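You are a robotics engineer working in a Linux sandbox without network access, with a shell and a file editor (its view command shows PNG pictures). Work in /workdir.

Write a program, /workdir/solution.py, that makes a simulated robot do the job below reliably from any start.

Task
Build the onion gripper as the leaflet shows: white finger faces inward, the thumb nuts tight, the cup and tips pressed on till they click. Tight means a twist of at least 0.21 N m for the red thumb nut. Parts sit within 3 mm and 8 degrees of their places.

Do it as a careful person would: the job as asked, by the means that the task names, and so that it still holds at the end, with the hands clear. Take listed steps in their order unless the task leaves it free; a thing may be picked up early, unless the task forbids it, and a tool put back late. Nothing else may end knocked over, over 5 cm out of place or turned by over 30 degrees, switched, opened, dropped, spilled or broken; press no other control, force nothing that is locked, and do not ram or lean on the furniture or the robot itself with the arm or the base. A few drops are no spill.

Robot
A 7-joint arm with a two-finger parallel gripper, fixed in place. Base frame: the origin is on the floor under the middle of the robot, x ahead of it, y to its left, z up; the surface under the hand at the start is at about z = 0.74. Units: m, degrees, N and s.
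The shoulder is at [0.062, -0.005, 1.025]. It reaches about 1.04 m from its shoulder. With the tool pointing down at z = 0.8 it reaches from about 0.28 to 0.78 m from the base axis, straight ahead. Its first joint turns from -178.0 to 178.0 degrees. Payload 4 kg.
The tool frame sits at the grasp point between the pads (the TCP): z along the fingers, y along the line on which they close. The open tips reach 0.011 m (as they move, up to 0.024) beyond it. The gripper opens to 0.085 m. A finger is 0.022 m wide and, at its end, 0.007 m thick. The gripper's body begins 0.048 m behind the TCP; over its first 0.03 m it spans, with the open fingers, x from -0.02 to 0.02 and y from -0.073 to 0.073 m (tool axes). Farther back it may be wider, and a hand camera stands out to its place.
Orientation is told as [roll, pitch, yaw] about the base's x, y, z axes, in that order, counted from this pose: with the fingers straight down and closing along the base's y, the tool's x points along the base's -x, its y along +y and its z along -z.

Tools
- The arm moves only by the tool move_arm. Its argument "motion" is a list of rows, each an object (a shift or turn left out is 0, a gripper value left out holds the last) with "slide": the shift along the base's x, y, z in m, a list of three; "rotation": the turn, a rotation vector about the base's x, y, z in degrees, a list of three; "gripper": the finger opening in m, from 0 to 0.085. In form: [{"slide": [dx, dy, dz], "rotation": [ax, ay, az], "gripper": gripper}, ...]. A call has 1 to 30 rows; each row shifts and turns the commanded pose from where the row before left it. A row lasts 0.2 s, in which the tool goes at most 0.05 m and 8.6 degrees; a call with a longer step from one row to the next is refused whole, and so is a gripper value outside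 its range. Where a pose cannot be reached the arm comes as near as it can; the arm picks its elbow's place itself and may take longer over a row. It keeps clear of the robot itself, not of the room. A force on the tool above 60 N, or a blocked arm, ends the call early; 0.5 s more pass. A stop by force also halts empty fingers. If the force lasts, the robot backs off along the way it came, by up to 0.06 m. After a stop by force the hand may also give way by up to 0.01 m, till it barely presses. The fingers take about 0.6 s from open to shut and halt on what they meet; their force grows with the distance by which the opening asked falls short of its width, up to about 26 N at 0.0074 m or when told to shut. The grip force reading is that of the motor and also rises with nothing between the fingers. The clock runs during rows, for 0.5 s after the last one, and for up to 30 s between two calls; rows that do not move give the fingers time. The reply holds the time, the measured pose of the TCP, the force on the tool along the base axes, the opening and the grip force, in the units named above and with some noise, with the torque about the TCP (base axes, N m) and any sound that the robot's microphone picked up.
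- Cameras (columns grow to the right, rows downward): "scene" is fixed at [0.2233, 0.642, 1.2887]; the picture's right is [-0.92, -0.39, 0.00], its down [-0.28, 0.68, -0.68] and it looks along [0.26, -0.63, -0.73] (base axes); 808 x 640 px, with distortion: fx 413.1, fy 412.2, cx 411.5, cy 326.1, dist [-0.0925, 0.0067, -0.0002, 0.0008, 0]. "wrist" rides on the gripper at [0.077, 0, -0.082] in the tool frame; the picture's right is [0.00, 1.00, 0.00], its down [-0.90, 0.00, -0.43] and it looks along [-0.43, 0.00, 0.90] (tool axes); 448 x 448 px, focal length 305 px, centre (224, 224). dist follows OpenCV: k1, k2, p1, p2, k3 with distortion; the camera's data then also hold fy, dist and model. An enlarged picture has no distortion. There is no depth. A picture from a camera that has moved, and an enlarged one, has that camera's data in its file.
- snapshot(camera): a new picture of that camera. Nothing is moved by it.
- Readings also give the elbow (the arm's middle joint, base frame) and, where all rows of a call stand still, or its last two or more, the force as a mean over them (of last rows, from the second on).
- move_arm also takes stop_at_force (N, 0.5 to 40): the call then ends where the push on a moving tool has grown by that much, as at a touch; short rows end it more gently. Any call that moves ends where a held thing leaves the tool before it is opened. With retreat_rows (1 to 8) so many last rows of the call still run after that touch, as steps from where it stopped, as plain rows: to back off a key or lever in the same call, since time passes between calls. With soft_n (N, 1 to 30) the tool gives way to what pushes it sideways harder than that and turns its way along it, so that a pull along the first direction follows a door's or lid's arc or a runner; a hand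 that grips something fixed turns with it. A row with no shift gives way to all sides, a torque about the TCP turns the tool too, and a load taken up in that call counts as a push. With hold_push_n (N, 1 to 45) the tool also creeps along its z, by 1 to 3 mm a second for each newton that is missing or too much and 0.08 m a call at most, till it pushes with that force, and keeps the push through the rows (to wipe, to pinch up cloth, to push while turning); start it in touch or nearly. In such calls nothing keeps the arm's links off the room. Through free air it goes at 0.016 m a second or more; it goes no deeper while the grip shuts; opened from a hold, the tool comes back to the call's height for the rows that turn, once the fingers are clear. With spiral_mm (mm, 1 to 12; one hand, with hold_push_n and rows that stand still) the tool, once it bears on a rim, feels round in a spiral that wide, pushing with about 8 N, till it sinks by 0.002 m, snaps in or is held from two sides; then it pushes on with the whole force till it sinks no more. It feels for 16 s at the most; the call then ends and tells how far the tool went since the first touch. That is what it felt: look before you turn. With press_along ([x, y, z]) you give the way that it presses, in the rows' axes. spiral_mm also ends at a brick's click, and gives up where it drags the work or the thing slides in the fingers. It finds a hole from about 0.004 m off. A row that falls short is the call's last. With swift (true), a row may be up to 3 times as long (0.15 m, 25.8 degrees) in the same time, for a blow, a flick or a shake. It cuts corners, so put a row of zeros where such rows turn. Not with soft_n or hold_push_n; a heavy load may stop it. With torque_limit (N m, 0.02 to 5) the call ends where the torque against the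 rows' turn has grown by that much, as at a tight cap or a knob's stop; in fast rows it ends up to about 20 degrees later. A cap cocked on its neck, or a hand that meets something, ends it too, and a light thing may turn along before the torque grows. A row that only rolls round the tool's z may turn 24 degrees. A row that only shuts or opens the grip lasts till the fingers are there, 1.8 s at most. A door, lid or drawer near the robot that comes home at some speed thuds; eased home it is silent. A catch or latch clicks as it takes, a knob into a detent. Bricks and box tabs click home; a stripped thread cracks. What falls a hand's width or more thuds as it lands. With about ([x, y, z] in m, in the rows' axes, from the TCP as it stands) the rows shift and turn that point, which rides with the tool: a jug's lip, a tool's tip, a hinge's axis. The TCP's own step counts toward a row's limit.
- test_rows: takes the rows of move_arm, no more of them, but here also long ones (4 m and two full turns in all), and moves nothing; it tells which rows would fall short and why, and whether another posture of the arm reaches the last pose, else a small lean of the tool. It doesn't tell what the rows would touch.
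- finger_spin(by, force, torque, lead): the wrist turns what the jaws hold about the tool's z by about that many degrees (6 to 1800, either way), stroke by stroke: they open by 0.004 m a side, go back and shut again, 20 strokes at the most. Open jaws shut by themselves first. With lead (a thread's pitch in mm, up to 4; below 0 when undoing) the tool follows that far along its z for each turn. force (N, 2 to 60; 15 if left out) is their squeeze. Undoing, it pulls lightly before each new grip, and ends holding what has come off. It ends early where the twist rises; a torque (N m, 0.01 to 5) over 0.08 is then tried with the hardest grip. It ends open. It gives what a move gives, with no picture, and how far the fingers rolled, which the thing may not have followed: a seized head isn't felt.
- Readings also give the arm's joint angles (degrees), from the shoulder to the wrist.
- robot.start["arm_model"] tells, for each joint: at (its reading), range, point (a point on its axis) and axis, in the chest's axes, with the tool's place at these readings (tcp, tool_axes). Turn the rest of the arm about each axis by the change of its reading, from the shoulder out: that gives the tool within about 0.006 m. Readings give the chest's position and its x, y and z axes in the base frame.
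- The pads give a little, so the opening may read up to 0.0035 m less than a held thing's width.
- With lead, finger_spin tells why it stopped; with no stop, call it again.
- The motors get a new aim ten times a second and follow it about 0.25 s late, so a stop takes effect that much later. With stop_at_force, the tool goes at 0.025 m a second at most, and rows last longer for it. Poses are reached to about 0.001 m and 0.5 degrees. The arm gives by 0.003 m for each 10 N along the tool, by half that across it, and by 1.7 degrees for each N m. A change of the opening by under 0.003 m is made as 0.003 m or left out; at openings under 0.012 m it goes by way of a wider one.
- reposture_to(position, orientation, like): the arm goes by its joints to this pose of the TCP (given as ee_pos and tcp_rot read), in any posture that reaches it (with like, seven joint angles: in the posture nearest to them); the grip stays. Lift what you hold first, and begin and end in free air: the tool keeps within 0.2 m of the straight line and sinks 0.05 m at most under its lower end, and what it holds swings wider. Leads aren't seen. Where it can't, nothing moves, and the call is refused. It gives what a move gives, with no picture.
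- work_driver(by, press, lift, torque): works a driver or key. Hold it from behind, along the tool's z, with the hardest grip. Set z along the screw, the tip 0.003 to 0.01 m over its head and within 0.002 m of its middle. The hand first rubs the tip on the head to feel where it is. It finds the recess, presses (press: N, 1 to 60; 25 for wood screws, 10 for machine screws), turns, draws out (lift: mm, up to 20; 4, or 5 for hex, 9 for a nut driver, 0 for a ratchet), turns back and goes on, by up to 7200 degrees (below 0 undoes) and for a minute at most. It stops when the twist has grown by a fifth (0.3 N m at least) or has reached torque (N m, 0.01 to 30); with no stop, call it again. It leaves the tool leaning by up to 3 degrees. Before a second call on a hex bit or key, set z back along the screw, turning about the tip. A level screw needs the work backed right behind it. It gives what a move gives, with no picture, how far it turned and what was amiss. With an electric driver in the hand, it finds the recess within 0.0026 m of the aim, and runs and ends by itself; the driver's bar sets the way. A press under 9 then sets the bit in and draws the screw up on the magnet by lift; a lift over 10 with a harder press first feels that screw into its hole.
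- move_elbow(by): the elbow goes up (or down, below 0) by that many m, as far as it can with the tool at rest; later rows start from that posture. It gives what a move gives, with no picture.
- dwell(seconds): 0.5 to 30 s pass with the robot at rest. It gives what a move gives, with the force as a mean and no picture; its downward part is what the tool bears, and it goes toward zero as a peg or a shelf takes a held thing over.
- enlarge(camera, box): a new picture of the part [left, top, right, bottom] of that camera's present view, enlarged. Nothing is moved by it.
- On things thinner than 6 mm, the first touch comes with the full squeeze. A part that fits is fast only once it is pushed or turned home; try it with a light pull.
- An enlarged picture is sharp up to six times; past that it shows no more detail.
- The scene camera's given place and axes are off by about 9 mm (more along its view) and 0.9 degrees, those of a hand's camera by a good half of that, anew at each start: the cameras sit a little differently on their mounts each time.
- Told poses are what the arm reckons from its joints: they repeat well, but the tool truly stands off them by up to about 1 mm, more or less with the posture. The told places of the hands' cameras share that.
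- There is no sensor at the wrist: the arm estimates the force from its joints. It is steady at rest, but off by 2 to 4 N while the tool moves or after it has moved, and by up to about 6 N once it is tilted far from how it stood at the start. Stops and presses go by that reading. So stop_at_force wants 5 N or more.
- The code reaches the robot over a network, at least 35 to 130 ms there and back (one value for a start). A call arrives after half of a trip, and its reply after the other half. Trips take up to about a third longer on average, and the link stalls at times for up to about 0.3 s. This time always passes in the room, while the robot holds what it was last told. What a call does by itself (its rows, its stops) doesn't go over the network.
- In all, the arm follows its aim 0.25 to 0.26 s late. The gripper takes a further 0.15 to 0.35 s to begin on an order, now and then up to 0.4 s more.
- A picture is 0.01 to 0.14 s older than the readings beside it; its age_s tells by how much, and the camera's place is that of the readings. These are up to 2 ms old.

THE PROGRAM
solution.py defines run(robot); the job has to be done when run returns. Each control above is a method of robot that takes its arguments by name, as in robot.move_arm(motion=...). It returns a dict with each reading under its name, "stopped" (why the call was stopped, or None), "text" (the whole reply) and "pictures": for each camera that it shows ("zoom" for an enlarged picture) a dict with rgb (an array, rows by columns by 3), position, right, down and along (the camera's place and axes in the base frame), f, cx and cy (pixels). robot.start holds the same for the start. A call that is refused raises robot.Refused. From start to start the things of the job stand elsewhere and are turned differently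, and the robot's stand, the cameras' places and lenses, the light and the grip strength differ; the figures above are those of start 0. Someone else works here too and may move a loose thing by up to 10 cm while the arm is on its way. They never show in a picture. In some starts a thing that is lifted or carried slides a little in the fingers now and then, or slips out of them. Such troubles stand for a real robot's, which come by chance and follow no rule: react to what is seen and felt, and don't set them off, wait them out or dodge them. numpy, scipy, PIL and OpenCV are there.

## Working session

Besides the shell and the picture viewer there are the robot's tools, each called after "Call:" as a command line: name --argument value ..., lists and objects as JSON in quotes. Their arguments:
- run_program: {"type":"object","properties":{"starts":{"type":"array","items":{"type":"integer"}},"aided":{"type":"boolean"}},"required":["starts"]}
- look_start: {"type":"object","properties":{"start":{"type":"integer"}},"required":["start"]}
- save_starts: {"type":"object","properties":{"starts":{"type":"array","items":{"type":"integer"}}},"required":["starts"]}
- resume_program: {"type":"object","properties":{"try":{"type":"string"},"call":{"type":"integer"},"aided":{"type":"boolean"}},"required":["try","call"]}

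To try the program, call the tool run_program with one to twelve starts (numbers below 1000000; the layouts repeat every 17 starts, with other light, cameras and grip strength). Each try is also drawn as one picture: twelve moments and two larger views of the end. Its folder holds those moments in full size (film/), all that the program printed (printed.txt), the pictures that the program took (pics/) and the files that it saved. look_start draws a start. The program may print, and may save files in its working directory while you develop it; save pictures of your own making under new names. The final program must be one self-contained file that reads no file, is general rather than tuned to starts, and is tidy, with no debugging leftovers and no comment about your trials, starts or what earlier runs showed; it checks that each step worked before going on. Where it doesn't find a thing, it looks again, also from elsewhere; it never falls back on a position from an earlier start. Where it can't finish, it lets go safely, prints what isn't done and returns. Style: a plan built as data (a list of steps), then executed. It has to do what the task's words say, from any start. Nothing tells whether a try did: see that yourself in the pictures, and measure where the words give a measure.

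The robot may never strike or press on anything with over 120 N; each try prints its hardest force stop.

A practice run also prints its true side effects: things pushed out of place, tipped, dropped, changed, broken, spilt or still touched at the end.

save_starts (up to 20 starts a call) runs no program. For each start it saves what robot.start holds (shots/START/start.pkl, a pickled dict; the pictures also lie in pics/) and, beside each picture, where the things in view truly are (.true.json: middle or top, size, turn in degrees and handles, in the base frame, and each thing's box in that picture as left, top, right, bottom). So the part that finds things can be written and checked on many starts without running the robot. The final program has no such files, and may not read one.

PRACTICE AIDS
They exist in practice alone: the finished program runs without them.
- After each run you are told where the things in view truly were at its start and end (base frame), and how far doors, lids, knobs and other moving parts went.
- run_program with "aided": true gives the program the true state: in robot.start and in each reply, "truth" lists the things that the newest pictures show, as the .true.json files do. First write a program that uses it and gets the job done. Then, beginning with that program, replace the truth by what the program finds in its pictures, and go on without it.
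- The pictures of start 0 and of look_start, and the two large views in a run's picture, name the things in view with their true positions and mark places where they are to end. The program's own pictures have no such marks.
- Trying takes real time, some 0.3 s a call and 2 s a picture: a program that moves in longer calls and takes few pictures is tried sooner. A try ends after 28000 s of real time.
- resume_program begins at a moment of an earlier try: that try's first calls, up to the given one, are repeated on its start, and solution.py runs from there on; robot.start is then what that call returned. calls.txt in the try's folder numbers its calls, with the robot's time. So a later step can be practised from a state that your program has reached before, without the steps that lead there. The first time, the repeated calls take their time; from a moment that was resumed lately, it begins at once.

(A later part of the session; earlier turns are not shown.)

```bash
cd /workdir; cat dev/a_head.py dev/e_arm.py
```

```text
"""Builds the onion gripper from its kit, in the order of the leaflet."""
from copy import copy
from dataclasses import dataclass, field, replace

import cv2
import numpy as np
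from scipy.ndimage import gaussian_filter1d
from scipy.optimize import least_squares
from scipy.spatial.transform import Rotation

MM = 0.001


# ---------------------------------------------------------------- poses

def turn(x=0.0, y=0.0, z=0.0):
    """The matrix of a rotation vector given in degrees."""
    return cv2.Rodrigues(np.radians([x, y, z]))[0]


def frame(position=(0, 0, 0), rotation=None):
    pose = np.eye(4)
    pose[:3, 3] = position
    if rotation is not None:
        pose[:3, :3] = rotation
    return pose


def standing(x, y, z, yaw=0.0):
    return frame((x, y, z), turn(z=yaw))


def shifted(pose, x=0.0, y=0.0, z=0.0):
    return frame((x, y, z)) @ pose


def nudged(pose, step):
    """The pose shifted (mm) and turned (degrees) along its own axes."""
    return pose @ frame(np.asarray(step[:3]) * MM, turn(*step[3:]))


def carry(pose, points):
    return np.asarray(points, float) @ pose[:3, :3].T + pose[:3, 3]


def inverse(pose):
    return frame(-pose[:3, 3] @ pose[:3, :3], pose[:3, :3].T)


def turn_between(a, b):
    return Rotation.from_matrix(b[:3, :3] @ a[:3, :3].T).as_rotvec(degrees=True)


def offset(a, b):
    """The nudge that takes pose a to pose b."""
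    change = inverse(a) @ b
    return np.append(change[:3, 3] / MM, turn_between(np.eye(4), change))


def yaw_of(pose):
    return np.degrees(np.arctan2(pose[1, 0], pose[0, 0]))


def lean_of(pose):
    return np.degrees(np.arccos(np.clip(pose[2, 2], -1, 1)))


def bearing(point):
    return np.degrees(np.arctan2(point[1], point[0]))


def heading(angle):
    return np.array([np.cos(np.radians(angle)), np.sin(np.radians(angle)), 0.0])


def wrap(angle, period=360.0):
    return (angle + period / 2) % period - period / 2


def apart(a, b):
    """The level distance between two poses."""
    return float(np.linalg.norm(a[:2, 3] - b[:2, 3]))


# ---------------------------------------------------------------- the arm

FINGERS_DOWN = np.diag([-1.0, 1.0, -1.0])
CAMERA = frame((0.077, 0, -0.082), np.array([[0, -0.903, -0.43], [1, 0, 0], [0, -0.43, 0.903]]))
CAMERA_LEAN = 25.5                # the tool's lean at which its camera looks straight down
SHOULDER = np.array([0.06, 0, 1.025])
WRIST_TO_TCP = 0.3095
REACH = 0.716                     # from the shoulder to the wrist
WIDE_OPEN = 0.085


class Setback(Exception):
    """A step did not work as meant."""


def hand(position, yaw, lean=0.0):
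    """A tool pose. At yaw 0 the camera is at the -x side; `lean` points the fingers towards that side."""
    return frame(position, turn(z=yaw) @ turn(y=lean) @ FINGERS_DOWN)


def hand_yaw(tool):
    return bearing(tool[:3, 1]) - 90


def wrist_of(tool):
    return tool[:3, 3] - WRIST_TO_TCP * tool[:3, 2] - SHOULDER


def winding(tool):
    """The tool's yaw against the arm's direction; the last joint's ends lie near 0 and 360."""
    return (hand_yaw(tool) - bearing(wrist_of(tool))) % 360


def reachable(tool):
    return 0.28 < np.linalg.norm(wrist_of(tool)) < REACH and 25 < winding(tool) < 335


def within_reach(tool):
    """The pose, drawn towards the robot as far as the arm's length asks."""
    wrist = wrist_of(tool)
    excess = np.linalg.norm(wrist[:2]) - np.sqrt(REACH ** 2 - wrist[2] ** 2)
    return shifted(tool, *(-max(0.0, excess) * heading(bearing(wrist))))


def lifted(tool, height):
    return within_reach(shifted(tool, z=height - tool[2, 3])) if height > tool[2, 3] else tool


def tilt_of(tool):
    """How far the tool is from pointing straight down."""
    return 180 - lean_of(tool)


def tip_reach(opening):
    """How far the fingertips stand out beyond the TCP; they swing on an arc."""
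    return np.sqrt(0.0575 ** 2 - (opening / 2 - 0.0055) ** 2) - 0.0333


def gripper_solids(opening):
    """The hand as convex solids in the tool frame: the eight of the fingers, then body, wrist, camera and box."""
    gap, tip = opening / 2 / MM, tip_reach(opening) / MM
    knuckle = 63 + 10 * opening / WIDE_OPEN

    def prism(half_width, corners):
        return np.array([(x, y, z) for x in (-half_width, half_width) for y, z in corners]) * MM

    def box(xs, ys, zs):
        return np.array([(x, y, z) for x in xs for y in ys for z in zs]) * MM

    finger = [box((-11, 11), (gap, gap + 7), (tip - 38, tip)),
              box((-9, 9), (gap + 7, gap + 14), (tip - 42, tip - 4)),
              prism(19.5, [(gap + 2, tip - 38), (gap + 13, tip - 38), (gap + 15, tip - 46), (20, -78), (6, -78)]),
              prism(13.5, [(gap + 14, tip - 42), (gap + 27, tip - 45.5), (gap + 31, tip - 49),
                           (knuckle, -66), (knuckle, -88), (gap + 14, -60)])]
    return (finger + [solid * [1, -1, 1] for solid in finger]
            + [box((-20, 20), (-35, 35), (-85, -48)), box((-33, 33), (-36, 36), (-220, -90)),
               box((60, 106), (-17, 17), (-120, -74)), box((-76, -38), (-19, 19), (-125, -76))])


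def between(a, b, share):
    rotation = Rotation.from_matrix(b[:3, :3] @ a[:3, :3].T).as_rotvec() * share
    return frame(a[:3, 3] + share * (b[:3, 3] - a[:3, 3]), Rotation.from_rotvec(rotation).as_matrix() @ a[:3, :3])


def straight(a, b, step=0.035):
    """Poses from a (left out) to b, a row apart."""
    count = int(max(np.linalg.norm(b[:3, 3] - a[:3, 3]) / step, np.linalg.norm(turn_between(a, b)) / 8)) + 1
    return [between(a, b, (k + 1) / count) for k in range(count)]


class Arm:
    """Moves the tool. `tool` is its measured pose, `aim` the commanded one."""

    def __init__(self, robot):
        self.robot = robot
        self.clicked = False          # whether a snap has been heard since this was last reset
        self.read(robot.start)
        self.aim = self.tool.copy()
        self.held = None              # the part in the hand, with its pose in the tool's frame
        self.held_at = None           # where the hand last was with a part in it

    def read(self, reply):
        self.reply = reply
        rotation = Rotation.from_euler('xyz', reply['tcp_rot'], degrees=True).as_matrix()
        self.tool = frame(reply['ee_pos'], rotation @ FINGERS_DOWN)
        self.opening = reply['grip_width']
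        self.force = np.array(reply['contact_force'], float)
        self.stopped = reply['stopped']
        self.clicked |= 'snap' in str(reply.get('heard'))

    def command(self, rows, **options):
        """Runs rows; tells whether they ran to their end."""
        self.read(self.robot.move_arm(motion=rows, **options))
        if self.held:
            self.held_at = self.tool[:3, 3]
        if self.held and (self.opening < 0.4 * self.held.kind.width * MM or 'left the tool' in str(self.stopped)):
            kind, self.held, self.aim = self.held.kind, None, self.tool.copy()
            raise Setback('the %s slipped out of the hand' % kind.name)
        return not self.stopped

    def follow(self, poses, opening=None, **options):
        """Goes through the poses, a row each; tells whether it got to the last."""
        while poses:
            rows = [{'slide': (b[:3, 3] - a[:3, 3]).tolist(), 'rotation': turn_between(a, b).tolist()}
                    for a, b in zip([self.aim] + poses, poses[:30])]
            if opening is not None:
                rows[0]['gripper'] = float(opening)
            done, last, poses = self.command(rows, **options), poses[len(rows) - 1], poses[30:]
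            miss = np.linalg.norm(last[:3, 3] - self.tool[:3, 3])
            self.aim = between(last, self.tool, 1.0 if miss > 0.004 or not done else 0.3)
            if not done or miss > 0.02:
                return False
            poses = poses and straight(self.aim, poses[0], 0.049) + poses[1:]
        return True

    def move(self, pose, step=0.035, **options):
        return self.follow(straight(self.aim, pose, step), **options)

    def must_follow(self, poses, **options):
        if not self.follow(poses, **options):
            raise Setback('the arm did not get there: %s' % (self.stopped or 'it fell short'))

    def settle(self, pose, within=0.45 * MM):
        """Moves to the pose and corrects what the joints' friction leaves over."""
        self.must_follow(straight(self.aim, pose, 0.012))
        for _ in range(4):
            miss, twist = pose[:3, 3] - self.tool[:3, 3], turn_between(self.tool, pose)
            if np.linalg.norm(miss * [1, 1, 0.5]) < within and np.linalg.norm(twist) < 0.5:
                break
            self.command([{'slide': (0.5 * miss).tolist(), 'rotation': (0.5 * twist).tolist()}])
        self.aim = between(pose, self.tool, 0.3)

    def swing(self, a, b):
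        """Poses from a to b round the shoulder, turning the way that the last joint allows."""
        joint = self.reply['joint angles'][6] + 180
        start = joint + wrap(winding(a) - joint)
        round_by = wrap(bearing(wrist_of(b)) - bearing(wrist_of(a)))
        turn_by = winding(b) - start + round_by
        level_b = frame(b[:3, 3], turn(z=-turn_by) @ b[:3, :3])
        radii = [np.linalg.norm(wrist_of(pose)[:2]) for pose in (a, b)]
        count = int(max(np.linalg.norm(b[:3, 3] - a[:3, 3]) / 0.033,
                        np.hypot(turn_by, np.linalg.norm(turn_between(a, level_b))) / 8)) + 1
        poses = []
        for share in np.arange(1, count + 1) / count:
            pose = between(a, level_b, share)
            pose[:3, :3] = turn(z=share * turn_by) @ pose[:3, :3]
            wrist = (radii[0] + share * (radii[1] - radii[0])) * heading(bearing(wrist_of(a)) + share * round_by)
            pose[:2, 3] += (wrist - wrist_of(pose))[:2]
            poses += straight(poses[-1] if poses else a, pose, 0.048)
        return poses

    def travel(self, pose, height, opening=None):
        """Goes up to the height at least, over, and down to the pose."""
        height = max(height, self.aim[2, 3], pose[2, 3])
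        a, b = lifted(self.aim, height), lifted(pose, height)
        up = straight(self.aim, a, 0.025) if height > self.aim[2, 3] else []
        down = straight(b, pose, 0.025) if height > pose[2, 3] else []
        if opening is not None and up:
            self.must_follow(up)
            up = []
        self.must_follow(up + self.swing(a, b) + down, opening=opening)

    def twist(self, angle, centre=None, **options):
        """Turns the tool about the upright line through its TCP, or through the centre."""
        count = int(abs(angle) / (22.6 if centre is None else 8)) + 1
        pivot = frame(self.aim[:3, 3] if centre is None else centre)
        return self.follow([pivot @ standing(0, 0, 0, angle * (k + 1) / count) @ inverse(pivot) @ self.aim
                            for k in range(count)], **options)

    def feel_in(self, push, width):
        """Presses down and feels round in a spiral (mm) for the way in."""
        self.command([{}] * 3, hold_push_n=push, spiral_mm=width, press_along=[0, 0, -1])
        self.aim = self.tool.copy()

    def grip(self, opening):
        self.command([{'gripper': float(np.clip(opening, 0, WIDE_OPEN))}])
        return self.opening
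```

```bash
cd /workdir; cat dev/f_bench.py
```

```text
# ---------------------------------------------------------------- what is known of the bench

def solids_of(things):
    return [carry(thing.pose, solid) for thing in things for solid in thing.kind.shape.solids]


def among(thing, others):
    """Whether a part of that kind is at the same place among the others."""
    return any(other.kind is thing.kind and apart(other.pose, thing.pose) < 0.005 for other in others)


class Bench:
    """Looks at the bench with the hand's camera and keeps what it has found."""

    def __init__(self, robot, arm):
        self.robot, self.arm = robot, arm
        self.mount, self.balance = np.eye(4), np.ones(3)
        self.table = 0.74
        self.palm = None
        self.loose = []               # parts still to be fitted
        self.places = []              # where parts have been taken from
        self.fitted = []              # parts on the palm, with poses in its frame

    def view_of(self, picture, past_held):
        """The picture as a view, without what the gripper's fingers and the held part hide."""
        view = View(picture, self.mount, self.balance)
        view.tool = view.told @ inverse(CAMERA)
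        solids = gripper_solids(self.arm.opening)[:8] + solids_of([self.arm.held] if self.arm.held and past_held else [])
        return view.behind([carry(view.tool, solid) for solid in solids])

    def snapshot(self):
        return self.view_of(self.robot.snapshot(camera='wrist')['pictures']['wrist'], True)

    def zoom(self, points, margin, past_held=True):
        """An enlarged view of the points, with a margin in mm."""
        local = carry(inverse(self.arm.tool @ CAMERA @ self.mount), points)
        pixels = 305 * local[:, :2] / local[:, 2:] + 224
        low, high = pixels.min(0), pixels.max(0)
        half = np.clip((high - low).max() / 2 + margin * MM * 305 / local[:, 2].min(), 38, 224)
        middle = np.clip((low + high) / 2, half, 448 - half)
        box = [int(v) for v in (*(middle - half), *(middle + half))]
        return self.view_of(self.robot.enlarge(camera='wrist', box=box)['pictures']['zoom'], past_held)

    def close_up(self, kind, pose, margin=8, past_held=True):
        """An enlarged view of a part that is expected at the pose."""
        points = np.vstack(kind.shape.solids)
        points[:, 2] = np.maximum(points[:, 2], kind.shape.above * MM)
        return self.zoom(carry(pose, points), margin, past_held)

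    def go_above(self, point, aside=0.0, back=0.03):
        """Brings the camera over a point, looking down from a height at which the hand clears the leaflet."""
        eye = np.array([*point[:2], self.table + 0.4])
        if self.palm is not None:
            away = (eye - self.palm[:3, 3]) * [1, 1, 0]
            eye -= away * max(0.0, 1 - 0.38 / max(np.linalg.norm(away), 0.01))
        direction = bearing(eye - SHOULDER)
        tool = hand((0, 0, 0), direction + 180, CAMERA_LEAN)
        tool[:3, 3] = eye + aside * heading(direction + 90) - back * heading(direction) - (tool @ CAMERA)[:3, 3]
        self.arm.travel(within_reach(tool), self.carry_height(), None if self.arm.held else WIDE_OPEN)

    def look_down(self, point, radius, aside=0.0):
        """A view of the bench round a point."""
        self.go_above(point, aside)
        return self.zoom(circle(radius / MM, 0) + [*point[:2], self.table], 25)

    def views_round(self, kind, pose):
        """Enlarged views of a part from three sides."""
        views = []
        for aside, back in ((0.14, 0.0), (0.0, 0.14), (-0.14, 0.0)):
            self.go_above(Thing(kind, pose).middle(), aside, back)
            views.append(self.close_up(kind, pose, 16).behind(self.screens(pose)))
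        return views

    def assembly(self):
        return [Thing(thing.kind, self.palm @ thing.pose) for thing in self.fitted]

    def obstacles(self, with_palm=True):
        studs = [Thing(STUD, self.palm @ standing(x * MM, y * MM, 0)) for x, y in CORNERS]
        return self.loose + self.assembly() + ([Thing(PALM, self.palm)] + studs if with_palm else [])

    def carry_height(self, kind=None):
        """The TCP's height at which the hand passes over everything, with the part that it holds or will hold."""
        arm = self.arm
        tallest = max([self.table + TRAY_FLOOR + FINGER.height * MM]
                      + [thing.points()[:, 2].max() for thing in self.loose + self.assembly()])
        hang = -(arm.held.points() @ arm.tool[2, :3]).min() if arm.held else 0
        return tallest + max(hang, tip_reach(0) + (max(kind.tips, 5) if kind else 5) * MM) + 0.022

    def screens(self, pose):
        """The tall parts that may hide something at the pose."""
        eye = (self.arm.tool @ CAMERA)[:2, 3]
        return solids_of(thing for thing in self.loose + self.assembly()
                         if thing.kind in (FINGER, STEM, CUP, TIP) and apart(thing.pose, pose) > 0.01
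                         and lean_of(thing.pose) < 45
                         and np.linalg.norm(thing.pose[:2, 3] - eye) < np.linalg.norm(pose[:2, 3] - eye) + 0.01)

    def known(self, kind):
        return [thing for thing in self.loose if thing.kind is kind]

    def missing(self, kind):
        return kind.count - sum(thing.kind is kind for thing in self.fitted)

    def level_of(self, kind):
        return self.table + (RAIL_TOP if kind is PLATE else TRAY_FLOOR)

    def over_palm(self, point):
        return np.abs(carry(inverse(self.palm), point)[:2]).max() < 0.08

    def stands(self, thing):
        """Whether the part stands upright on the tray or the table, as it was laid out."""
        return lean_of(thing.pose) < 1 and abs(thing.pose[2, 3] - self.level_of(thing.kind)) < 0.0075

    def surface_at(self, point):
        """The height of the tray, the plate or the palm at the point."""
        layer = self.top_layer()
        tops = [thing.pose[2, 3] + thing.kind.height * MM
                for thing in [Thing(layer.kind, self.palm @ layer.pose)] + self.known(PLATE)
                if np.abs(carry(inverse(thing.pose), point)[:2]).max() < 0.075]
        return max(tops, default=self.table + TRAY_FLOOR)

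    def refresh(self, view, centre, radius):
        """Brings the list of the standing parts near the centre up to date."""
        def in_plain_view(thing):
            return (np.linalg.norm(thing.pose[:2, 3] - centre) < radius - 0.005
                    and view.shows(view.project(thing.points())).all())

        for kind in filter(self.missing, KINDS):
            hints = [old.pose[:2, 3] for old in self.known(kind) if self.stands(old) and in_plain_view(old)]
            found = [thing for thing in seek(view, kind, self.level_of(kind), centre, radius, hints)
                     if not self.over_palm(thing.pose[:3, 3])]
            kept = [old for old in self.known(kind) if old.studied and (not self.stands(old) or among(old, found))]
            found = kept + [new for new in found if clearance(new.middle()[None], kept) > 0.005]
            self.loose = found + [old for old in self.loose if old.kind is not kind or not (
                old in kept or in_plain_view(old) or any(apart(old.pose, new.pose) < 0.015 for new in found))]

    def glance(self, place, radius=0.22):
        """Looks for standing parts from two sides, so that drawings of them drop out; returns the last view."""
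        before = self.loose
        self.refresh(self.look_down(place, radius, 0.05), place, radius)
        first, view = self.loose, self.look_down(place, radius, -0.05)
        self.refresh(view, place, radius)
        self.loose = [thing for thing in self.loose if among(thing, before) or (thing not in first and among(thing, first))]
        return view

    def survey(self, place, kind, radius=0.16):
        """Looks anew at all that stands or lies round a place where something has happened to a part of that kind."""
        self.loose = before = [thing for thing in self.loose
                               if self.stands(thing) or np.linalg.norm(thing.middle()[:2] - place) > radius - 0.02]
        view = self.glance(place, radius)
        disturbed = {kind} | {old.kind for old in before if not among(old, self.loose)}
        self.loose = [thing for thing in self.loose if thing.kind not in disturbed - {SLEEVE} or among(thing, before)]
        for sort in sorted(KINDS, key=lambda sort: sort is not kind):
            blanks = []
            while (len(self.known(sort)) < self.missing(sort) and len(blanks) < 3
                   and (sort in disturbed or sort.shape.colour in HUES)):
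                others = [thing for thing in self.loose + self.assembly() if thing.kind is not PLATE or sort is SLEEVE]
                guesses = self.guesses(view.behind(solids_of(others + blanks)), sort, place, radius)
                if not guesses:
                    break
                views = self.views_round(sort, guesses[0])
                pose, agreement = fit_lying(views, sort, guesses)
                thing = Thing(sort, pose, views)
                note('studied', sort.name, np.round(thing.middle() / MM, 1), 'lean', round(lean_of(pose)), round(bearing(pose[:3, 2])), round(agreement, 2))
                if agreement > 0.55 and clearance(thing.middle()[None], others) > 0:
                    self.loose.append(thing)
                else:
                    blanks.append(Thing(sort, guesses[0]))

    def guesses(self, view, kind, centre, radius):
        """Poses that a part may have at the place near the centre that looks most like it; the best first."""
        level = self.table + TRAY_FLOOR
        if kind is PLATE:
            return [pose for score, pose in plate_guesses(view, level, centre, radius) if score > 0.4]
        score, pose = lying_guesses(view, kind, level, centre, radius)[0]
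        note('guess', kind.name, round(score, 2), np.round(pose[:3, 3], 3))
        if score < (0.05 if kind is SLEEVE else 0.4):
            return []
        middle = Thing(kind, pose).middle()
        level = self.surface_at(middle)
        centre = view.on_level(view.project(middle), level + 0.012)[:2]
        return [pose for _, pose in lying_guesses(view, kind, level, centre, 0.012 + kind.height * MM / 5)]

    def find(self, kind):
        """The loose parts of a kind; if none is known, looks for standing ones, then for fallen ones."""
        for look in (self.glance, lambda place: self.survey(place, kind, 0.2)):
            for place in () if self.known(kind) else self.places_to_look(kind, self.level_of(kind)):
                look(place)
                note('looked for', kind.name, np.round(place, 3), [t.kind.name for t in self.loose])
                if self.known(kind):
                    break
        if not self.known(kind):
            raise Setback('no %s was found' % kind.name)
        return self.known(kind)

    def kit_area(self, *more):
        """The outline round the palm, all places where parts are or were, and some more points."""
        corners = carry(self.palm, oblong(150, 150, 0))
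        points = [point[:2] for point in (*corners, *self.places, *(thing.middle() for thing in self.loose), *more)]
        return cv2.convexHull(np.array(points, np.float32))[:, 0]

    def free_spots(self, near):
        """Spots among the kit where the picture shows a bare surface; the roomiest first."""
        view = self.look_down(near, 0.25)
        grey = cv2.GaussianBlur(view.rgb.mean(2), (0, 0), 1.2)
        bare = (cv2.morphologyEx(grey, cv2.MORPH_GRADIENT, np.ones((3, 3))) < 0.012 + 0.03 * grey) & (view.open > 0)
        room = cv2.distanceTransform(bare.astype(np.uint8), cv2.DIST_L2, 5)
        steps = np.arange(-0.24, 0.25, 0.02)
        spots = np.array([(near[0] + x, near[1] + y, self.table + TRAY_FLOOR) for x in steps for y in steps])
        spots = spots[depth_in(self.kit_area(), spots[:, :2]) > 0]
        rooms = view.sample(view.project(spots)[None], room)[0] / view.pixels_per_mm(spots[0])
        merit = np.minimum(rooms, 50) - 40 * np.linalg.norm(spots[:, :2] - near[:2], axis=1)
        return [spots[k] for k in np.argsort(-merit) if rooms[k] > 24 and not self.over_palm(spots[k])][:30]

    def top_layer(self):
        """The palm or, once it is on, the plate, with its pose in the palm's frame."""
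        return next((thing for thing in self.fitted if thing.kind is PLATE), Thing(PALM, np.eye(4)))

    def fit_top_layer(self, view, palm, freedom, reaches, lift=0.0):
        """Fits the palm or the plate in a view, past the parts that stand out of it."""
        layer = self.top_layer()
        guess = shifted(palm @ layer.pose, z=lift)
        floor = guess[2, 3] + layer.kind.height * MM
        solids = solids_of(Thing(thing.kind, palm @ thing.pose) for thing in self.fitted if thing.kind is not PLATE)
        solids = [np.maximum(solid, [-9, -9, floor]) for solid in solids if solid[:, 2].max() > floor]
        looks = [layer.kind.shape] + ([PALM_LIT] if layer.kind is PALM else [])
        return best_of(fit([view.behind(solids)], shape, guess, freedom, reaches) for shape in looks)

    def locate_palm(self, view, near, radius, freedom):
        """The palm's pose within the radius of that one, and the agreement."""
        layer, fits = self.top_layer(), []
        for guess in [near @ layer.pose] + square_guesses(view, layer.kind, near @ layer.pose, radius):
            fits.append(self.fit_top_layer(view, guess @ inverse(layer.pose), freedom, (8, 4, 2, 1)))
            if fits[-1][1] > 0.85:
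                break
        pose, agreement = best_of(fits)
        return pose @ inverse(layer.pose), agreement

    def track_palm(self):
        """Brings the palm's pose up to date from where the hand is, or seeks it anew; tells by how much it changed."""
        pose, agreement = self.fit_top_layer(self.snapshot(), self.palm, [5, 5, 1, 0, 0, 3], (4, 2, 1))
        palm = pose @ inverse(self.top_layer().pose)
        note('palm', np.round((palm[:3, 3] - self.palm[:3, 3]) / MM, 2), round(yaw_of(palm) - yaw_of(self.palm), 2), round(agreement, 2))
        if agreement < 0.55:
            self.find_palm()
            return np.inf
        change, self.palm = apart(palm, self.palm), standing(*palm[:2, 3], self.table, yaw_of(palm))
        return change

    def places_to_look(self, kind, level):
        """Where the scene camera shows something like that part, and in between, places all round."""
        middle = (self.arm.tool if self.palm is None else self.palm)[:2, 3].copy()
        step = 0.2 if self.palm is None else 0.3
        ring = [middle + step * heading(bearing(middle) + angle)[:2] for angle in (90, -90, 45, -45, 135, -135, 0)]
        tried = []
        for fallback in ring + [middle]:
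            view = View(self.robot.snapshot(camera='scene')['pictures']['scene'])
            hints = [place for place in likely_places(view, kind, level, middle, 0.6) if place[0] > 0]
            for place in hints[:kind.count + 1] + [fallback]:
                if 0.3 < np.linalg.norm(place) < 1.05 and all(np.linalg.norm(place - old) > 0.1 for old in tried):
                    tried.append(place)
                    yield place

    def palm_near(self, place):
        """Looks for the palm round the place, and once more from straight above it; tells whether it is there."""
        first = self.palm is None
        freedom = [10, 10, 20, 1, 1, 5] if first else [10, 10, 1, 0, 0, 5]
        for _ in range(2):
            view = self.look_down(place, 0.22)
            if first:
                bright = view.rgb.mean(2) > np.percentile(view.rgb.mean(2), 80)
                pale = view.rgb[bright & (likeness(view.rgb, 'white') > 0.9)]
                self.balance = self.balance * (pale.mean() / pale.mean(0) if len(pale) else 1)
            near = standing(*place, self.table, 0 if first else yaw_of(self.palm))
            palm, agreement = self.locate_palm(view, near, 0.22, freedom)
            note('palm near', np.round(palm[:3, 3], 4), round(yaw_of(palm), 1), round(agreement, 2))
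            place = palm[:2, 3]
            if agreement > 0.7:
                self.palm = standing(*place, palm[2, 3] if first else self.table, yaw_of(palm))
                return True
            if agreement < 0.3:
                break
        return False

    def find_palm(self):
        if self.palm is not None and self.palm_near(self.palm[:2, 3]):
            return
        layer = self.top_layer()
        if not any(map(self.palm_near, self.places_to_look(layer.kind, self.table + layer.pose[2, 3]))):
            raise Setback('the palm was not found')

    def calibrate(self):
        """Finds how the camera sits on the hand, from views of the palm, and the table's height, by a touch."""
        direction = bearing(self.palm[:3, 3] - SHOULDER)
        sights = []
        for wind, lean, distance, aside in ((180, 0, 0.21, 0.06), (180, 0, 0.21, -0.06), (90, 0, 0.3, 0),
                                            (90, 0, 0.19, 0), (270, 0, 0.21, -0.05), (270, 0, 0.21, 0.05)):
            tool = hand((0, 0, 0), direction + wind, lean)
            target = carry(tool @ CAMERA, [aside, -0.25 * distance, distance])
            tool[:3, 3] = carry(self.palm, [0, 0, PALM.height * MM]) - target
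            self.arm.travel(within_reach(tool), self.table + 0.145)
            view = self.snapshot()
            pose, agreement = self.locate_palm(view, self.palm, 0.04, [20, 20, 20, 2, 2, 3])
            if agreement > 0.6:
                sights.append((view, find_edges(view, PALM.shape, pose, 1.0)))
        if len(sights) < 4:
            raise Setback('the palm was not seen well enough to check the camera')
        self.solve_mount(sights)
        spot = min(carry(self.palm, fourfold(np.array([28, 28, PALM.height]) * MM)), key=np.linalg.norm)
        above = hand(spot + [0, 0, tip_reach(0) + 0.016], direction + 180)
        self.arm.travel(above, self.table + 0.13, 0.0)
        if self.arm.move(shifted(above, z=-0.04), 0.002, stop_at_force=7):
            raise Setback('the palm was not felt')
        self.table = self.palm[2, 3] = self.arm.tool[2, 3] - tip_reach(0) - PALM.height * MM
        self.solve_mount(sights)
        self.arm.travel(shifted(above, z=0.08), self.table, WIDE_OPEN)
        if self.track_palm() > 0.004:
            raise Setback('the palm has been moved')

    def solve_mount(self, sights):
        def poses(values):
            return nudged(np.eye(4), values[:6]), nudged(self.palm, [*values[6:8], 0, 0, 0, values[8]])

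        def residuals(values):
            mount, palm = poses(values)
            gaps = [soften(misfit(view, edges, palm, view.told @ mount), 0.4) for view, edges in sights]
            return np.concatenate(gaps + [values / [2, 2, 2, 0.3, 0.3, 0.3, 30, 30, 10]])

        self.mount, self.palm = poses(least_squares(residuals, np.zeros(9), x_scale=1.0).x)
```

```bash
cd /workdir; cat dev/g_grips.py; sed -n 1,300p dev/h_build.py
```

```text
# ---------------------------------------------------------------- choosing a grip

def surface_points(solids, spacing=0.004):
    """Points along the lines between each solid's corners."""
    points = []
    for corners in solids:
        for k, a in enumerate(corners):
            for b in corners[k + 1:]:
                points.append(np.linspace(a, b, int(np.linalg.norm(b - a) / spacing) + 2))
    points = np.vstack(points)
    return points[np.unique(np.round(points / 0.002), axis=0, return_index=True)[1]]


def clearance(points, things):
    """The least distance from the points to the things, whose solids are taken as prisms from the foot."""
    least = 0.05
    for thing in things:
        extent = 0.05 + max(2 * thing.kind.half[0], thing.kind.height / 2) * MM
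        if np.min(np.linalg.norm(points[::20, :2] - thing.middle()[:2], axis=1)) > extent:
            continue
        local = carry(inverse(thing.pose), points)
        for solid in thing.kind.shape.solids:
            if thing.kind.period:
                aside = np.linalg.norm(np.maximum(np.abs(local[:, :2]) - solid[:, :2].max(0), 0), axis=1)
            else:
                aside = np.linalg.norm(local[:, :2], axis=1) - solid[:, 0].max()
            along = np.maximum(local[:, 2] - solid[:, 2].max(), -local[:, 2])
            least = min(least, np.maximum(aside, along).min())
    return least


def grip_on(kind, yaw, lean):
    """The tool's pose in the frame of a part that it holds."""
    tool = hand((0, 0, 0), yaw, lean)
    along = tool[:3, 2]
    tip = 0.005 * along * [1, 1, 0] + [0, 0, kind.tips * MM + 0.011 * abs(np.sin(np.radians(lean)))]
    return frame(tip - tip_reach(kind.width * MM) * along, tool[:3, :3])


def plate_grip(yaw, lean, roll):
    """The tool's pose in the plate's frame, with one pad in the middle hole and one on the edge at +y."""
    rotation = turn(x=-roll) @ hand((0, 0, 0), 0, lean)[:3, :3]
    depth = min(11, 17 - PLATE.width * np.sin(np.radians(roll)) - 11 * np.sin(np.radians(abs(lean))))
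    inner_tip = np.array([0, 11.75, PLATE.height]) + rotation[:, 2] * depth
    inner_tip[0] -= rotation[0, 2] * min(depth, PLATE.height) / 2
    position = (inner_tip + rotation[:, 1] * PLATE.width / 2) * MM - rotation[:, 2] * tip_reach(PLATE.width * MM)
    return standing(0, 0, 0, yaw) @ frame(position, rotation)


def grips(kind):
    """The grips to choose from, as groups that differ in yaw only; each with its cost, the cheapest first."""
    if kind is PLATE:
        tilts = sorted(((lean, roll) for lean in (0, 2, -2, 4, -4, 7, -7) for roll in (0, 2, 4, 6, 8, 10, 12)),
                       key=lambda tilt: np.hypot(*tilt))
        return [(5 * np.hypot(*tilt), [plate_grip(yaw, *tilt) for yaw in range(0, 360, 90)]) for tilt in tilts]
    return [(abs(lean), [grip_on(kind, yaw, lean) for yaw in range(0, 360, 90 if kind.period else 15)])
            for lean in (0, 4, -4, 8, -8, 12, -12, 16, -16, 20, -20, 25, -25, 30, -30)]


def awkwardness(tool, height, hand_points, things):
    """The cost of working at this pose, which is come to from that height; infinite where it can't be done."""
    if not (reachable(tool) and reachable(shifted(tool, z=0.035))):
        return np.inf
    points = carry(tool, hand_points)
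    room = clearance(points[points[:, 2] < tool[2, 3] + 0.11], things)
    if room < 0.002:
        return np.inf
    return (3 * max(0.0, 0.012 - room) + 0.6 * apart(lifted(tool, height), tool)) / MM + abs(winding(tool) - 180) / 20


@dataclass
class Move:
    """A way to grip a part that lies anyhow, and to turn it before it is set down."""
    cost: float
    tool: np.ndarray              # the tool's pose as it grips
    held: np.ndarray              # the part's pose in the tool's frame
    rest: np.ndarray              # the part's pose as it is set down on the origin
    hold: float                   # how far the part reaches in between the pads, in mm


def best_hold(kind, slant, heights_and_leans):
    """Where a pad, slanted to the part's axis, holds it best and clears the floor in each of the part's poses.

    Each pose is told by the heights of the part's foot and top and by the tool's lean. Returns the hold, the
    place on the axis that the pad's middle line crosses, and how far the pad reaches beyond that (mm).
    """
    places = np.arange(kind.waist[0], kind.waist[1] + 1.0)
    depths = np.full(len(places), 8.0)
    for foot, top, lean in heights_and_leans:
        heights = foot + (top - foot) * places / kind.height
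        depths = np.minimum(depths, (heights - 2 - 11 * abs(np.sin(np.radians(lean)))) / np.cos(np.radians(lean)))
    along = places - places[:, None]
    within = np.minimum(depths[:, None] + along * np.cos(np.radians(slant)), 11 - np.abs(along * np.sin(np.radians(slant))))
    holds = np.minimum(np.sort(within)[:, -5], 7) - 0.01 * np.abs(places - places.mean())
    return holds.max(), places[holds.argmax()], depths[holds.argmax()]


def turning_moves(thing):
    """The moves that stand a part up, then those that turn it half way, then those that only shift it."""
    kind, axis, floor = thing.kind, thing.pose[:3, 2], thing.points()[:, 2].min()
    end_on = abs(axis[2]) > 0.93
    moves = []
    for azimuth in yaw_of(thing.pose) + np.arange(0, 360, 90 if kind.period else 30) if end_on else [bearing(axis)]:
        tilt = wrap(bearing([axis[2], axis @ heading(azimuth)]) - 90) + 90
        plane = turn(z=azimuth) @ turn(y=tilt)
        roll = turn(z=90 * round(yaw_of(plane.T @ thing.pose[:3, :3]) / 90))
        part = frame(thing.middle() - plane[:, 2] * kind.height * MM / 2, plane @ roll)
        askew = abs(axis @ plane[:, 1]) * 100
        goals = ([(0.5 * left, left) for left in range(0, kind.rights + 1, 10)]
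                 + ([(100, 90), (110, 100)] if tilt > 135 else []) + [(200, tilt)])
        for cost, goal in goals:
            rest = resting(kind, turn(y=goal) @ roll, np.zeros(2), 0)
            for lean in range(-48, 49, 6):
                after = lean - tilt + goal
                if abs(after) > 52:
                    continue
                hold, place, depth = best_hold(kind, tilt - lean, [
                    (*(carry(pose, [[0, 0, 0], [0, 0, kind.height * MM]])[:, 2] - level) / MM, angle)
                    for pose, level, angle in ((part, floor, lean), (rest, 0, after))])
                for side in (1, -1) if hold > 1.5 else ():
                    tool = hand(carry(part, [0, 0, place * MM]), azimuth + 90 - 90 * side, side * lean)
                    tool = tool @ frame((0, 0, depth * MM - tip_reach(kind.width * MM)))
                    effort = cost + askew + (lean ** 2 + after ** 2) / 200 - 4 * hold
                    moves.append(Move(effort, tool, inverse(tool) @ part, rest, hold))
    return sorted(moves, key=lambda move: move.cost)

# ---------------------------------------------------------------- the work

@dataclass
class Step:
    name: str
    method: str
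    kind: Kind
    seat: np.ndarray              # the part's pose after the step, in the palm's frame
    entry: float = 0              # how far above the seat it meets its hole or its pin, in mm
    pin: Thing = None             # what it goes onto, if that stands out of the plate


THREAD = 6                        # a nut's thread starts this many mm above its seat; its pitch is 1 mm
NUT_ROOM = 0.034                  # the opening between two strokes
TIGHT = 0.21                      # N m
TRIES = 6                         # for each step


def room_opening(kind):
    return (kind.width + (9 if kind is PLATE else 14)) * MM


def hand_points(kind):
    return surface_points(gripper_solids(room_opening(kind)))


def is_tight(twists):
    """Whether the twists read at each step of 5 degrees show a tight nut, with room for the readings' noise.

    Either the twist is far above what is asked, or it was above that and the hand has turned on by 60 degrees.
    A weak grip slips over the nut's ribs then, with the most twist that it can give.
    """
    earlier = [np.mean(twists[k:k + 3]) for k in range(len(twists) - 14)]
    return sum(twists[-3:]) / 3 > TIGHT + 0.17 or max(earlier, default=0) > TIGHT + 0.03


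class Builder:
    """Takes the parts one by one and fits them."""

    def __init__(self, robot):
        self.arm = Arm(robot)
        self.bench = Bench(robot, self.arm)
        self.setbacks = (Setback, robot.Refused)
        self.source = None            # where the held part was taken
        self.tried = []               # the grips tried in this step
        self.drawn = False            # whether the plate has been drawn along its rails

    # ------------------------------------------------------------ taking a part

    def retry_cost(self, tool):
        """Makes a grip dearer if one like it has been tried at that place."""
        return 30 * sum(apart(tool, old) < 0.02 and abs(wrap(hand_yaw(tool) - hand_yaw(old), 180)) < 40
                        for old in self.tried)

    def seat_tool(self, step, grip, points):
        """The best pose of the tool for putting a part that is held so on its seat, and its cost."""
        seat = self.bench.palm @ step.seat
        yaws = [0] if step.kind is FINGER else range(0, 360, step.kind.period or 15)
        others = [] if step.kind is PLATE else self.bench.obstacles(with_palm=False)
        tools = [seat @ standing(0, 0, 0, yaw) @ grip for yaw in yaws]
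        costs = [awkwardness(tool, self.bench.carry_height(step.kind), points, others) for tool in tools]
        return tools[int(np.argmin(costs))], min(costs)

    def choose_grip(self, step, near=None):
        """The upright part and the grip that are the easiest to take and to put in place; rather one near that pose."""
        bench, kind = self.bench, step.kind
        things = [thing for thing in bench.known(kind) if kind is PLATE or bench.stands(thing)]
        height, points = bench.carry_height(kind), hand_points(kind)
        least, choice = np.inf, None
        for tilt_cost, group in grips(kind):
            placing = {}
            for thing in things if tilt_cost < least else ():
                others = [other for other in bench.obstacles() if other is not thing]
                detour = 15 if near is not None and apart(thing.pose, near) > 0.03 else 0
                for k, grip in enumerate(group):
                    tool = thing.pose @ grip
                    cost = tilt_cost + detour + self.retry_cost(tool) + awkwardness(tool, height, points, others)
                    if cost >= least:
                        continue
                    key = k if kind is FINGER else 0
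                    if key not in placing:
                        placing[key] = self.seat_tool(step, grip, points)[1]
                    if cost + placing[key] < least:
                        least, choice = cost + placing[key], (thing, grip)
        return choice

    def fetch(self, step):
        """Takes a part of the step's kind; first stands up what has fallen, if it is needed or in the way."""
        bench = self.bench
        for _ in range(8):
            wanted = bench.find(step.kind)
            in_the_way = [thing for thing in bench.loose if bench.over_palm(thing.middle())]
            if step.kind is PLATE and not self.drawn and bench.stands(wanted[0]):
                self.draw_nearer(wanted[0])
            choice = self.choose_grip(step)
            if choice and all(thing is choice[0] for thing in in_the_way):
                return self.take(step, *choice)
            fallen = [thing for thing in bench.loose if not bench.stands(thing) and thing not in wanted]
            self.stand_up([thing for thing in in_the_way or wanted + fallen if thing.kind is not PLATE])
        raise Setback('no %s could be stood up' % step.kind.name)

    def take(self, step, thing, grip):
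        """Grips a part where it stands, and lifts it."""
        arm, bench, kind = self.arm, self.bench, step.kind
        height = bench.carry_height(kind)
        for _ in range(4):
            arm.travel(lifted(thing.pose @ grip, height), height, room_opening(kind))
            bench.refresh(bench.snapshot(), thing.pose[:2, 3], 0.11)
            choice = self.choose_grip(step, thing.pose)
            if not choice:
                raise Setback('the %s is no longer where it was seen' % kind.name)
            thing, grip = choice
            if (apart(lifted(thing.pose @ grip, height), arm.tool) < 0.02
                    and np.linalg.norm(turn_between(thing.pose @ grip, arm.tool)) < 35):
                break

        def drawn_back(distance):
            tool = thing.pose @ grip
            return tool @ frame((0, 0, -distance * MM)) if kind is PLATE else shifted(tool, z=distance * MM)

        sights = []
        self.watch(thing, sights, 0.6)
        above = drawn_back(kind.height - kind.tips + 10)
        arm.must_follow(straight(arm.aim, lifted(above, arm.aim[2, 3])))
        arm.must_follow(straight(arm.aim, above, 0.02))
        self.watch(thing, sights, 0.45)
        earlier = sum(apart(thing.pose @ grip, old) < 0.02 for old in self.tried)
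        self.tried.append(thing.pose @ grip)
        if kind is PLATE:
            for aside in (0, 0.7, -0.7):
                arm.settle(drawn_back(13) @ frame((aside * MM, 0, 0)), 0.35 * MM)
                short = self.descend(drawn_back(0) @ frame((aside * MM, 0, 0)))
                if short < (1 if bench.stands(thing) else 7):
                    break
            else:
                raise Setback('the hand met something beside the plate')
        else:
            over_rim = max(0, (TRAY_RIM - TRAY_FLOOR) / MM + 1.5 - kind.tips) if earlier else 0
            short = self.descend(drawn_back(over_rim + 1))
            if short > 4:
                raise Setback('the hand met something beside the %s' % kind.name)
            self.watch(thing, sights, 0.3)
            arm.settle(drawn_back(over_rim + (short and short + 2)), 0.5 * MM)
        self.close_on(thing)
        pose = arm.held.pose
        if kind is not PLATE:
            pose[1, 3] = 0
        twist = hand_yaw(inverse(pose))
        arm.held.pose = pose @ standing(0, 0, 0, wrap(twist, 90) if kind.period else twist)
        self.source = arm.tool @ arm.held.pose
        if self.check_held(just_gripped=True) < 0.6 and earlier < 2:
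            arm.held = None
            raise Setback('the %s is not gripped squarely' % kind.name)
        arm.must_follow(straight(arm.aim, shifted(arm.aim, z=0.015), 0.008))

    def descend(self, tool):
        """Goes down to the pose by feel; tells by how many mm it was stopped short."""
        if self.arm.move(tool, 0.004, stop_at_force=7):
            return 0.0
        note('descent stopped', np.round(offset(tool, self.arm.tool), 2))
        return max(0.0, self.arm.tool[2, 3] - tool[2, 3]) / MM

    def close_on(self, thing):
        arm, bench = self.arm, self.bench
        width = arm.grip(0.0)
        note('gripped', thing.kind.name, width, arm.reply['finger_force'], 'lean', round(tilt_of(arm.tool), 1))
        bench.loose.remove(thing)
        bench.places.append(thing.middle())
        if width < 0.5 * thing.kind.width * MM:
            raise Setback('the %s was missed' % thing.kind.name)
        arm.held, self.source = Thing(thing.kind, inverse(arm.tool) @ thing.pose), thing.pose

    def draw_nearer(self, plate):
        """If the plate lies too far off, hooks the shut fingers into a window and draws it along its rails."""
        arm, bench = self.arm, self.bench
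        if any(reachable(shifted(plate.pose @ plate_grip(yaw, 0, 4), z=0.035)) for yaw in range(0, 360, 90)):
            return
        row = np.mean([nut.pose[:3, 3] for nut in bench.find(NUT)], 0)
        way = 90 * round(bearing(carry(inverse(plate.pose), row)) / 90)
        if heading(yaw_of(plate.pose) + way) @ (SHOULDER - plate.pose[:3, 3]) < 0:
            way += 180
        hook = standing(0, 0, 0, way) @ hand((0.054, 0, 0.001), 0, 25) @ frame((0.011, 0, -tip_reach(0)))
        arm.travel(shifted(plate.pose @ hook, z=0.07), bench.carry_height(), WIDE_OPEN)
        self.watch(plate, [], 0.6)
        arm.grip(0.0)
        arm.settle(shifted(plate.pose @ hook, z=0.012))
        pull = heading(yaw_of(plate.pose) + way)
        self.drawn = self.descend(plate.pose @ hook) < 2
        if self.drawn:
            arm.move(shifted(arm.aim, *(0.055 * pull)), 0.005, stop_at_force=15)
        arm.move(arm.aim @ frame((0, 0, -0.03)), 0.01)
        bench.glance(plate.pose[:2, 3])
        note('drawn', self.drawn, bench.find(PLATE)[0].pose[:3, 3])

    def watch(self, thing, sights, least):
        """Takes one more close view of a part that stands still, and fits its pose to all of them."""
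        kind = thing.kind
        view = self.bench.close_up(kind, thing.pose).behind(self.bench.screens(thing.pose))
        freedom = np.array([5, 5, 2, 0, 0, 10 if kind.period else 0])
        pose, agreement = fit([view], kind.shape, thing.pose, freedom, (4, 2, 0.8))
        if agreement < (min(least, 0.4) if thing.studied else least):
            note('watch', 'ABCD'[len(sights)], kind.name, 'agreement', round(agreement, 2))
            self.bench.loose.remove(thing)
            raise Setback('the %s does not stand as it seemed to' % kind.name)
        sights.append((view, find_edges(view, kind.shape, pose, 0.6)))
        thing.pose = solve_pose(sights, thing.pose, freedom * [1, 1, 1 if len(sights) > 1 else 0, 1, 1, 1])
        note('watch', 'ABCD'[len(sights) - 1], kind.name, np.round(thing.pose[:3, 3] / MM, 1), round(yaw_of(thing.pose), 1), 'single', np.round((pose[:3, 3] - thing.pose[:3, 3]) / MM, 1), round(agreement, 2))

    def check_held(self, just_gripped=False):
        """Looks how the part sits in the hand, and returns the agreement.

        The grip may have shifted it sideways, and carrying downwards.
        """
        held = self.arm.held
        kind = held.kind
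        view = self.bench.close_up(kind, self.arm.tool @ held.pose, past_held=False)
        guess = view.tool @ held.pose
        closing = np.abs(held.pose[1, :2]) > 0.7
        sideways, down = (2, 0) if just_gripped else (0.4, 5)
        freedom = [*np.where(closing, 0.3, sideways), down, *np.where(closing, down / 5, 0), 1.5 if kind.period else 0]
        if kind is PLATE:
            freedom = [2, 2, 3, 3, 3, 1]
        pose, agreement = fit([view], kind.shape, guess, freedom, (4, 2, 0.8))
        note('held', kind.name, np.round(offset(guess, pose), 2), round(agreement, 2), self.arm.opening)
        if agreement < 0.75 and not just_gripped:
            guesses = [shifted(guess, z=-slide * MM) for slide in np.arange(5, kind.height - kind.tips - 2, 5)]
            slid, better = best_fit([view], kind.shape, guesses, freedom, (4, 2, 0.8))
            note('   slid', np.round(offset(guess, slid), 2), round(better, 2))
            if better > agreement + 0.1:
                pose, agreement = slid, better
        if agreement > 0.5:
            held.pose = inverse(view.tool) @ pose
        elif not just_gripped:
            raise Setback('the %s has shifted in the hand' % kind.name)
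        return agreement

    # ------------------------------------------------------------ parts that have fallen

    def plan_move(self, thing):
        """The cheapest way to take a part and set it down on a free spot: the move and the part's last pose."""
        bench, kind = self.bench, thing.kind
        spots, points = bench.free_spots(thing.middle()), hand_points(kind)
        others = [other for other in bench.obstacles() if other is not thing]
        area = bench.kit_area(np.zeros(2), thing.middle())

        def has_room(tool, least):
            if not (reachable(tool) and reachable(shifted(tool, z=0.035)) and 60 < winding(tool) < 300
                    and depth_in(area, (wrist_of(tool) + SHOULDER)[None, :2])[0] > -0.03):
                return False
            placed = carry(tool, points)
            return placed[points[:, 2] < -0.03, 2].min() > bench.table + 0.02 and clearance(placed, others) > least

        def can_go_on(pose):
            return lean_of(pose) < 45 or any(has_room(move.tool, 0.006) for move in turning_moves(Thing(kind, pose))[:6])

        hopeless = set()
        for move in sorted(turning_moves(thing), key=lambda move: move.cost + self.retry_cost(move.tool) / 10):
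            end = tuple(np.round((move.rest @ inverse(move.held))[2, :3], 1)) + (round(move.rest[2, 2], 1),)
            if end in hopeless or not has_room(move.tool, 0.002):
                continue
            for spot in spots:
                poses = [standing(*spot, yaw) @ move.rest for yaw in range(0, 360, 15)]
                for pose in sorted(poses, key=lambda pose: abs(winding(pose @ inverse(move.held)) - 180)):
                    if has_room(pose @ inverse(move.held), 0.006) and can_go_on(pose):
                        return move, pose
            hopeless.add(end)
        return None

    def stand_up(self, things):
        """Takes one of these parts and sets it down on a free spot: upright, or a step nearer to that."""
        arm, bench = self.arm, self.bench
        plans = ((thing, self.plan_move(thing)) for thing in things)
        thing, plan = next(((thing, plan) for thing, plan in plans if plan), (None, None))
        if not plan:
            raise Setback('there is no way to take the part')
        (move, pose), kind = plan, thing.kind
        note('stand up', kind.name, np.round(thing.middle(), 3), 'lean', round(lean_of(thing.pose)), 'cost', round(move.cost, 1), 'hold', round(move.hold, 1), 'tool', round(tilt_of(move.tool)), round(winding(move.tool)), '->', np.round(pose[:3, 3], 3), round(lean_of(pose)), round(tilt_of(pose @ inverse(move.held))), round(winding(pose @ inverse(move.held))))
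        height = bench.carry_height(kind) + 0.02
        self.tried.append(move.tool)
        above = shifted(move.tool, z=max(0.02, thing.points()[:, 2].max() + 0.025 - move.tool[2, 3]))
        arm.travel(above, height, room_opening(kind))
        arm.settle(above)
        middle = thing.middle()
        views = [*thing.studied, bench.close_up(kind, thing.pose)]
        thing.pose = fit(views, kind.shape, thing.pose, [3, 3, 3, 3, 3, 0])[0]
        note('refit', np.round((thing.middle() - middle) / MM, 1))
        tool = shifted(move.tool, *(thing.middle() - middle))
        arm.settle(shifted(tool, z=above[2, 3] - tool[2, 3]))
        if self.descend(tool) > move.hold:
            raise Setback('the hand met something beside the %s' % kind.name)
        self.close_on(thing)
        arm.must_follow(straight(arm.aim, shifted(arm.aim, z=0.04), 0.008))
        self.put_down(pose, height)
        bench.survey(pose[:2, 3], kind)

    def put_down(self, pose, height):
        """Carries the held part to the pose, sets it down by feel and lets it go."""
        arm = self.arm
        tool = pose @ inverse(arm.held.pose)
```

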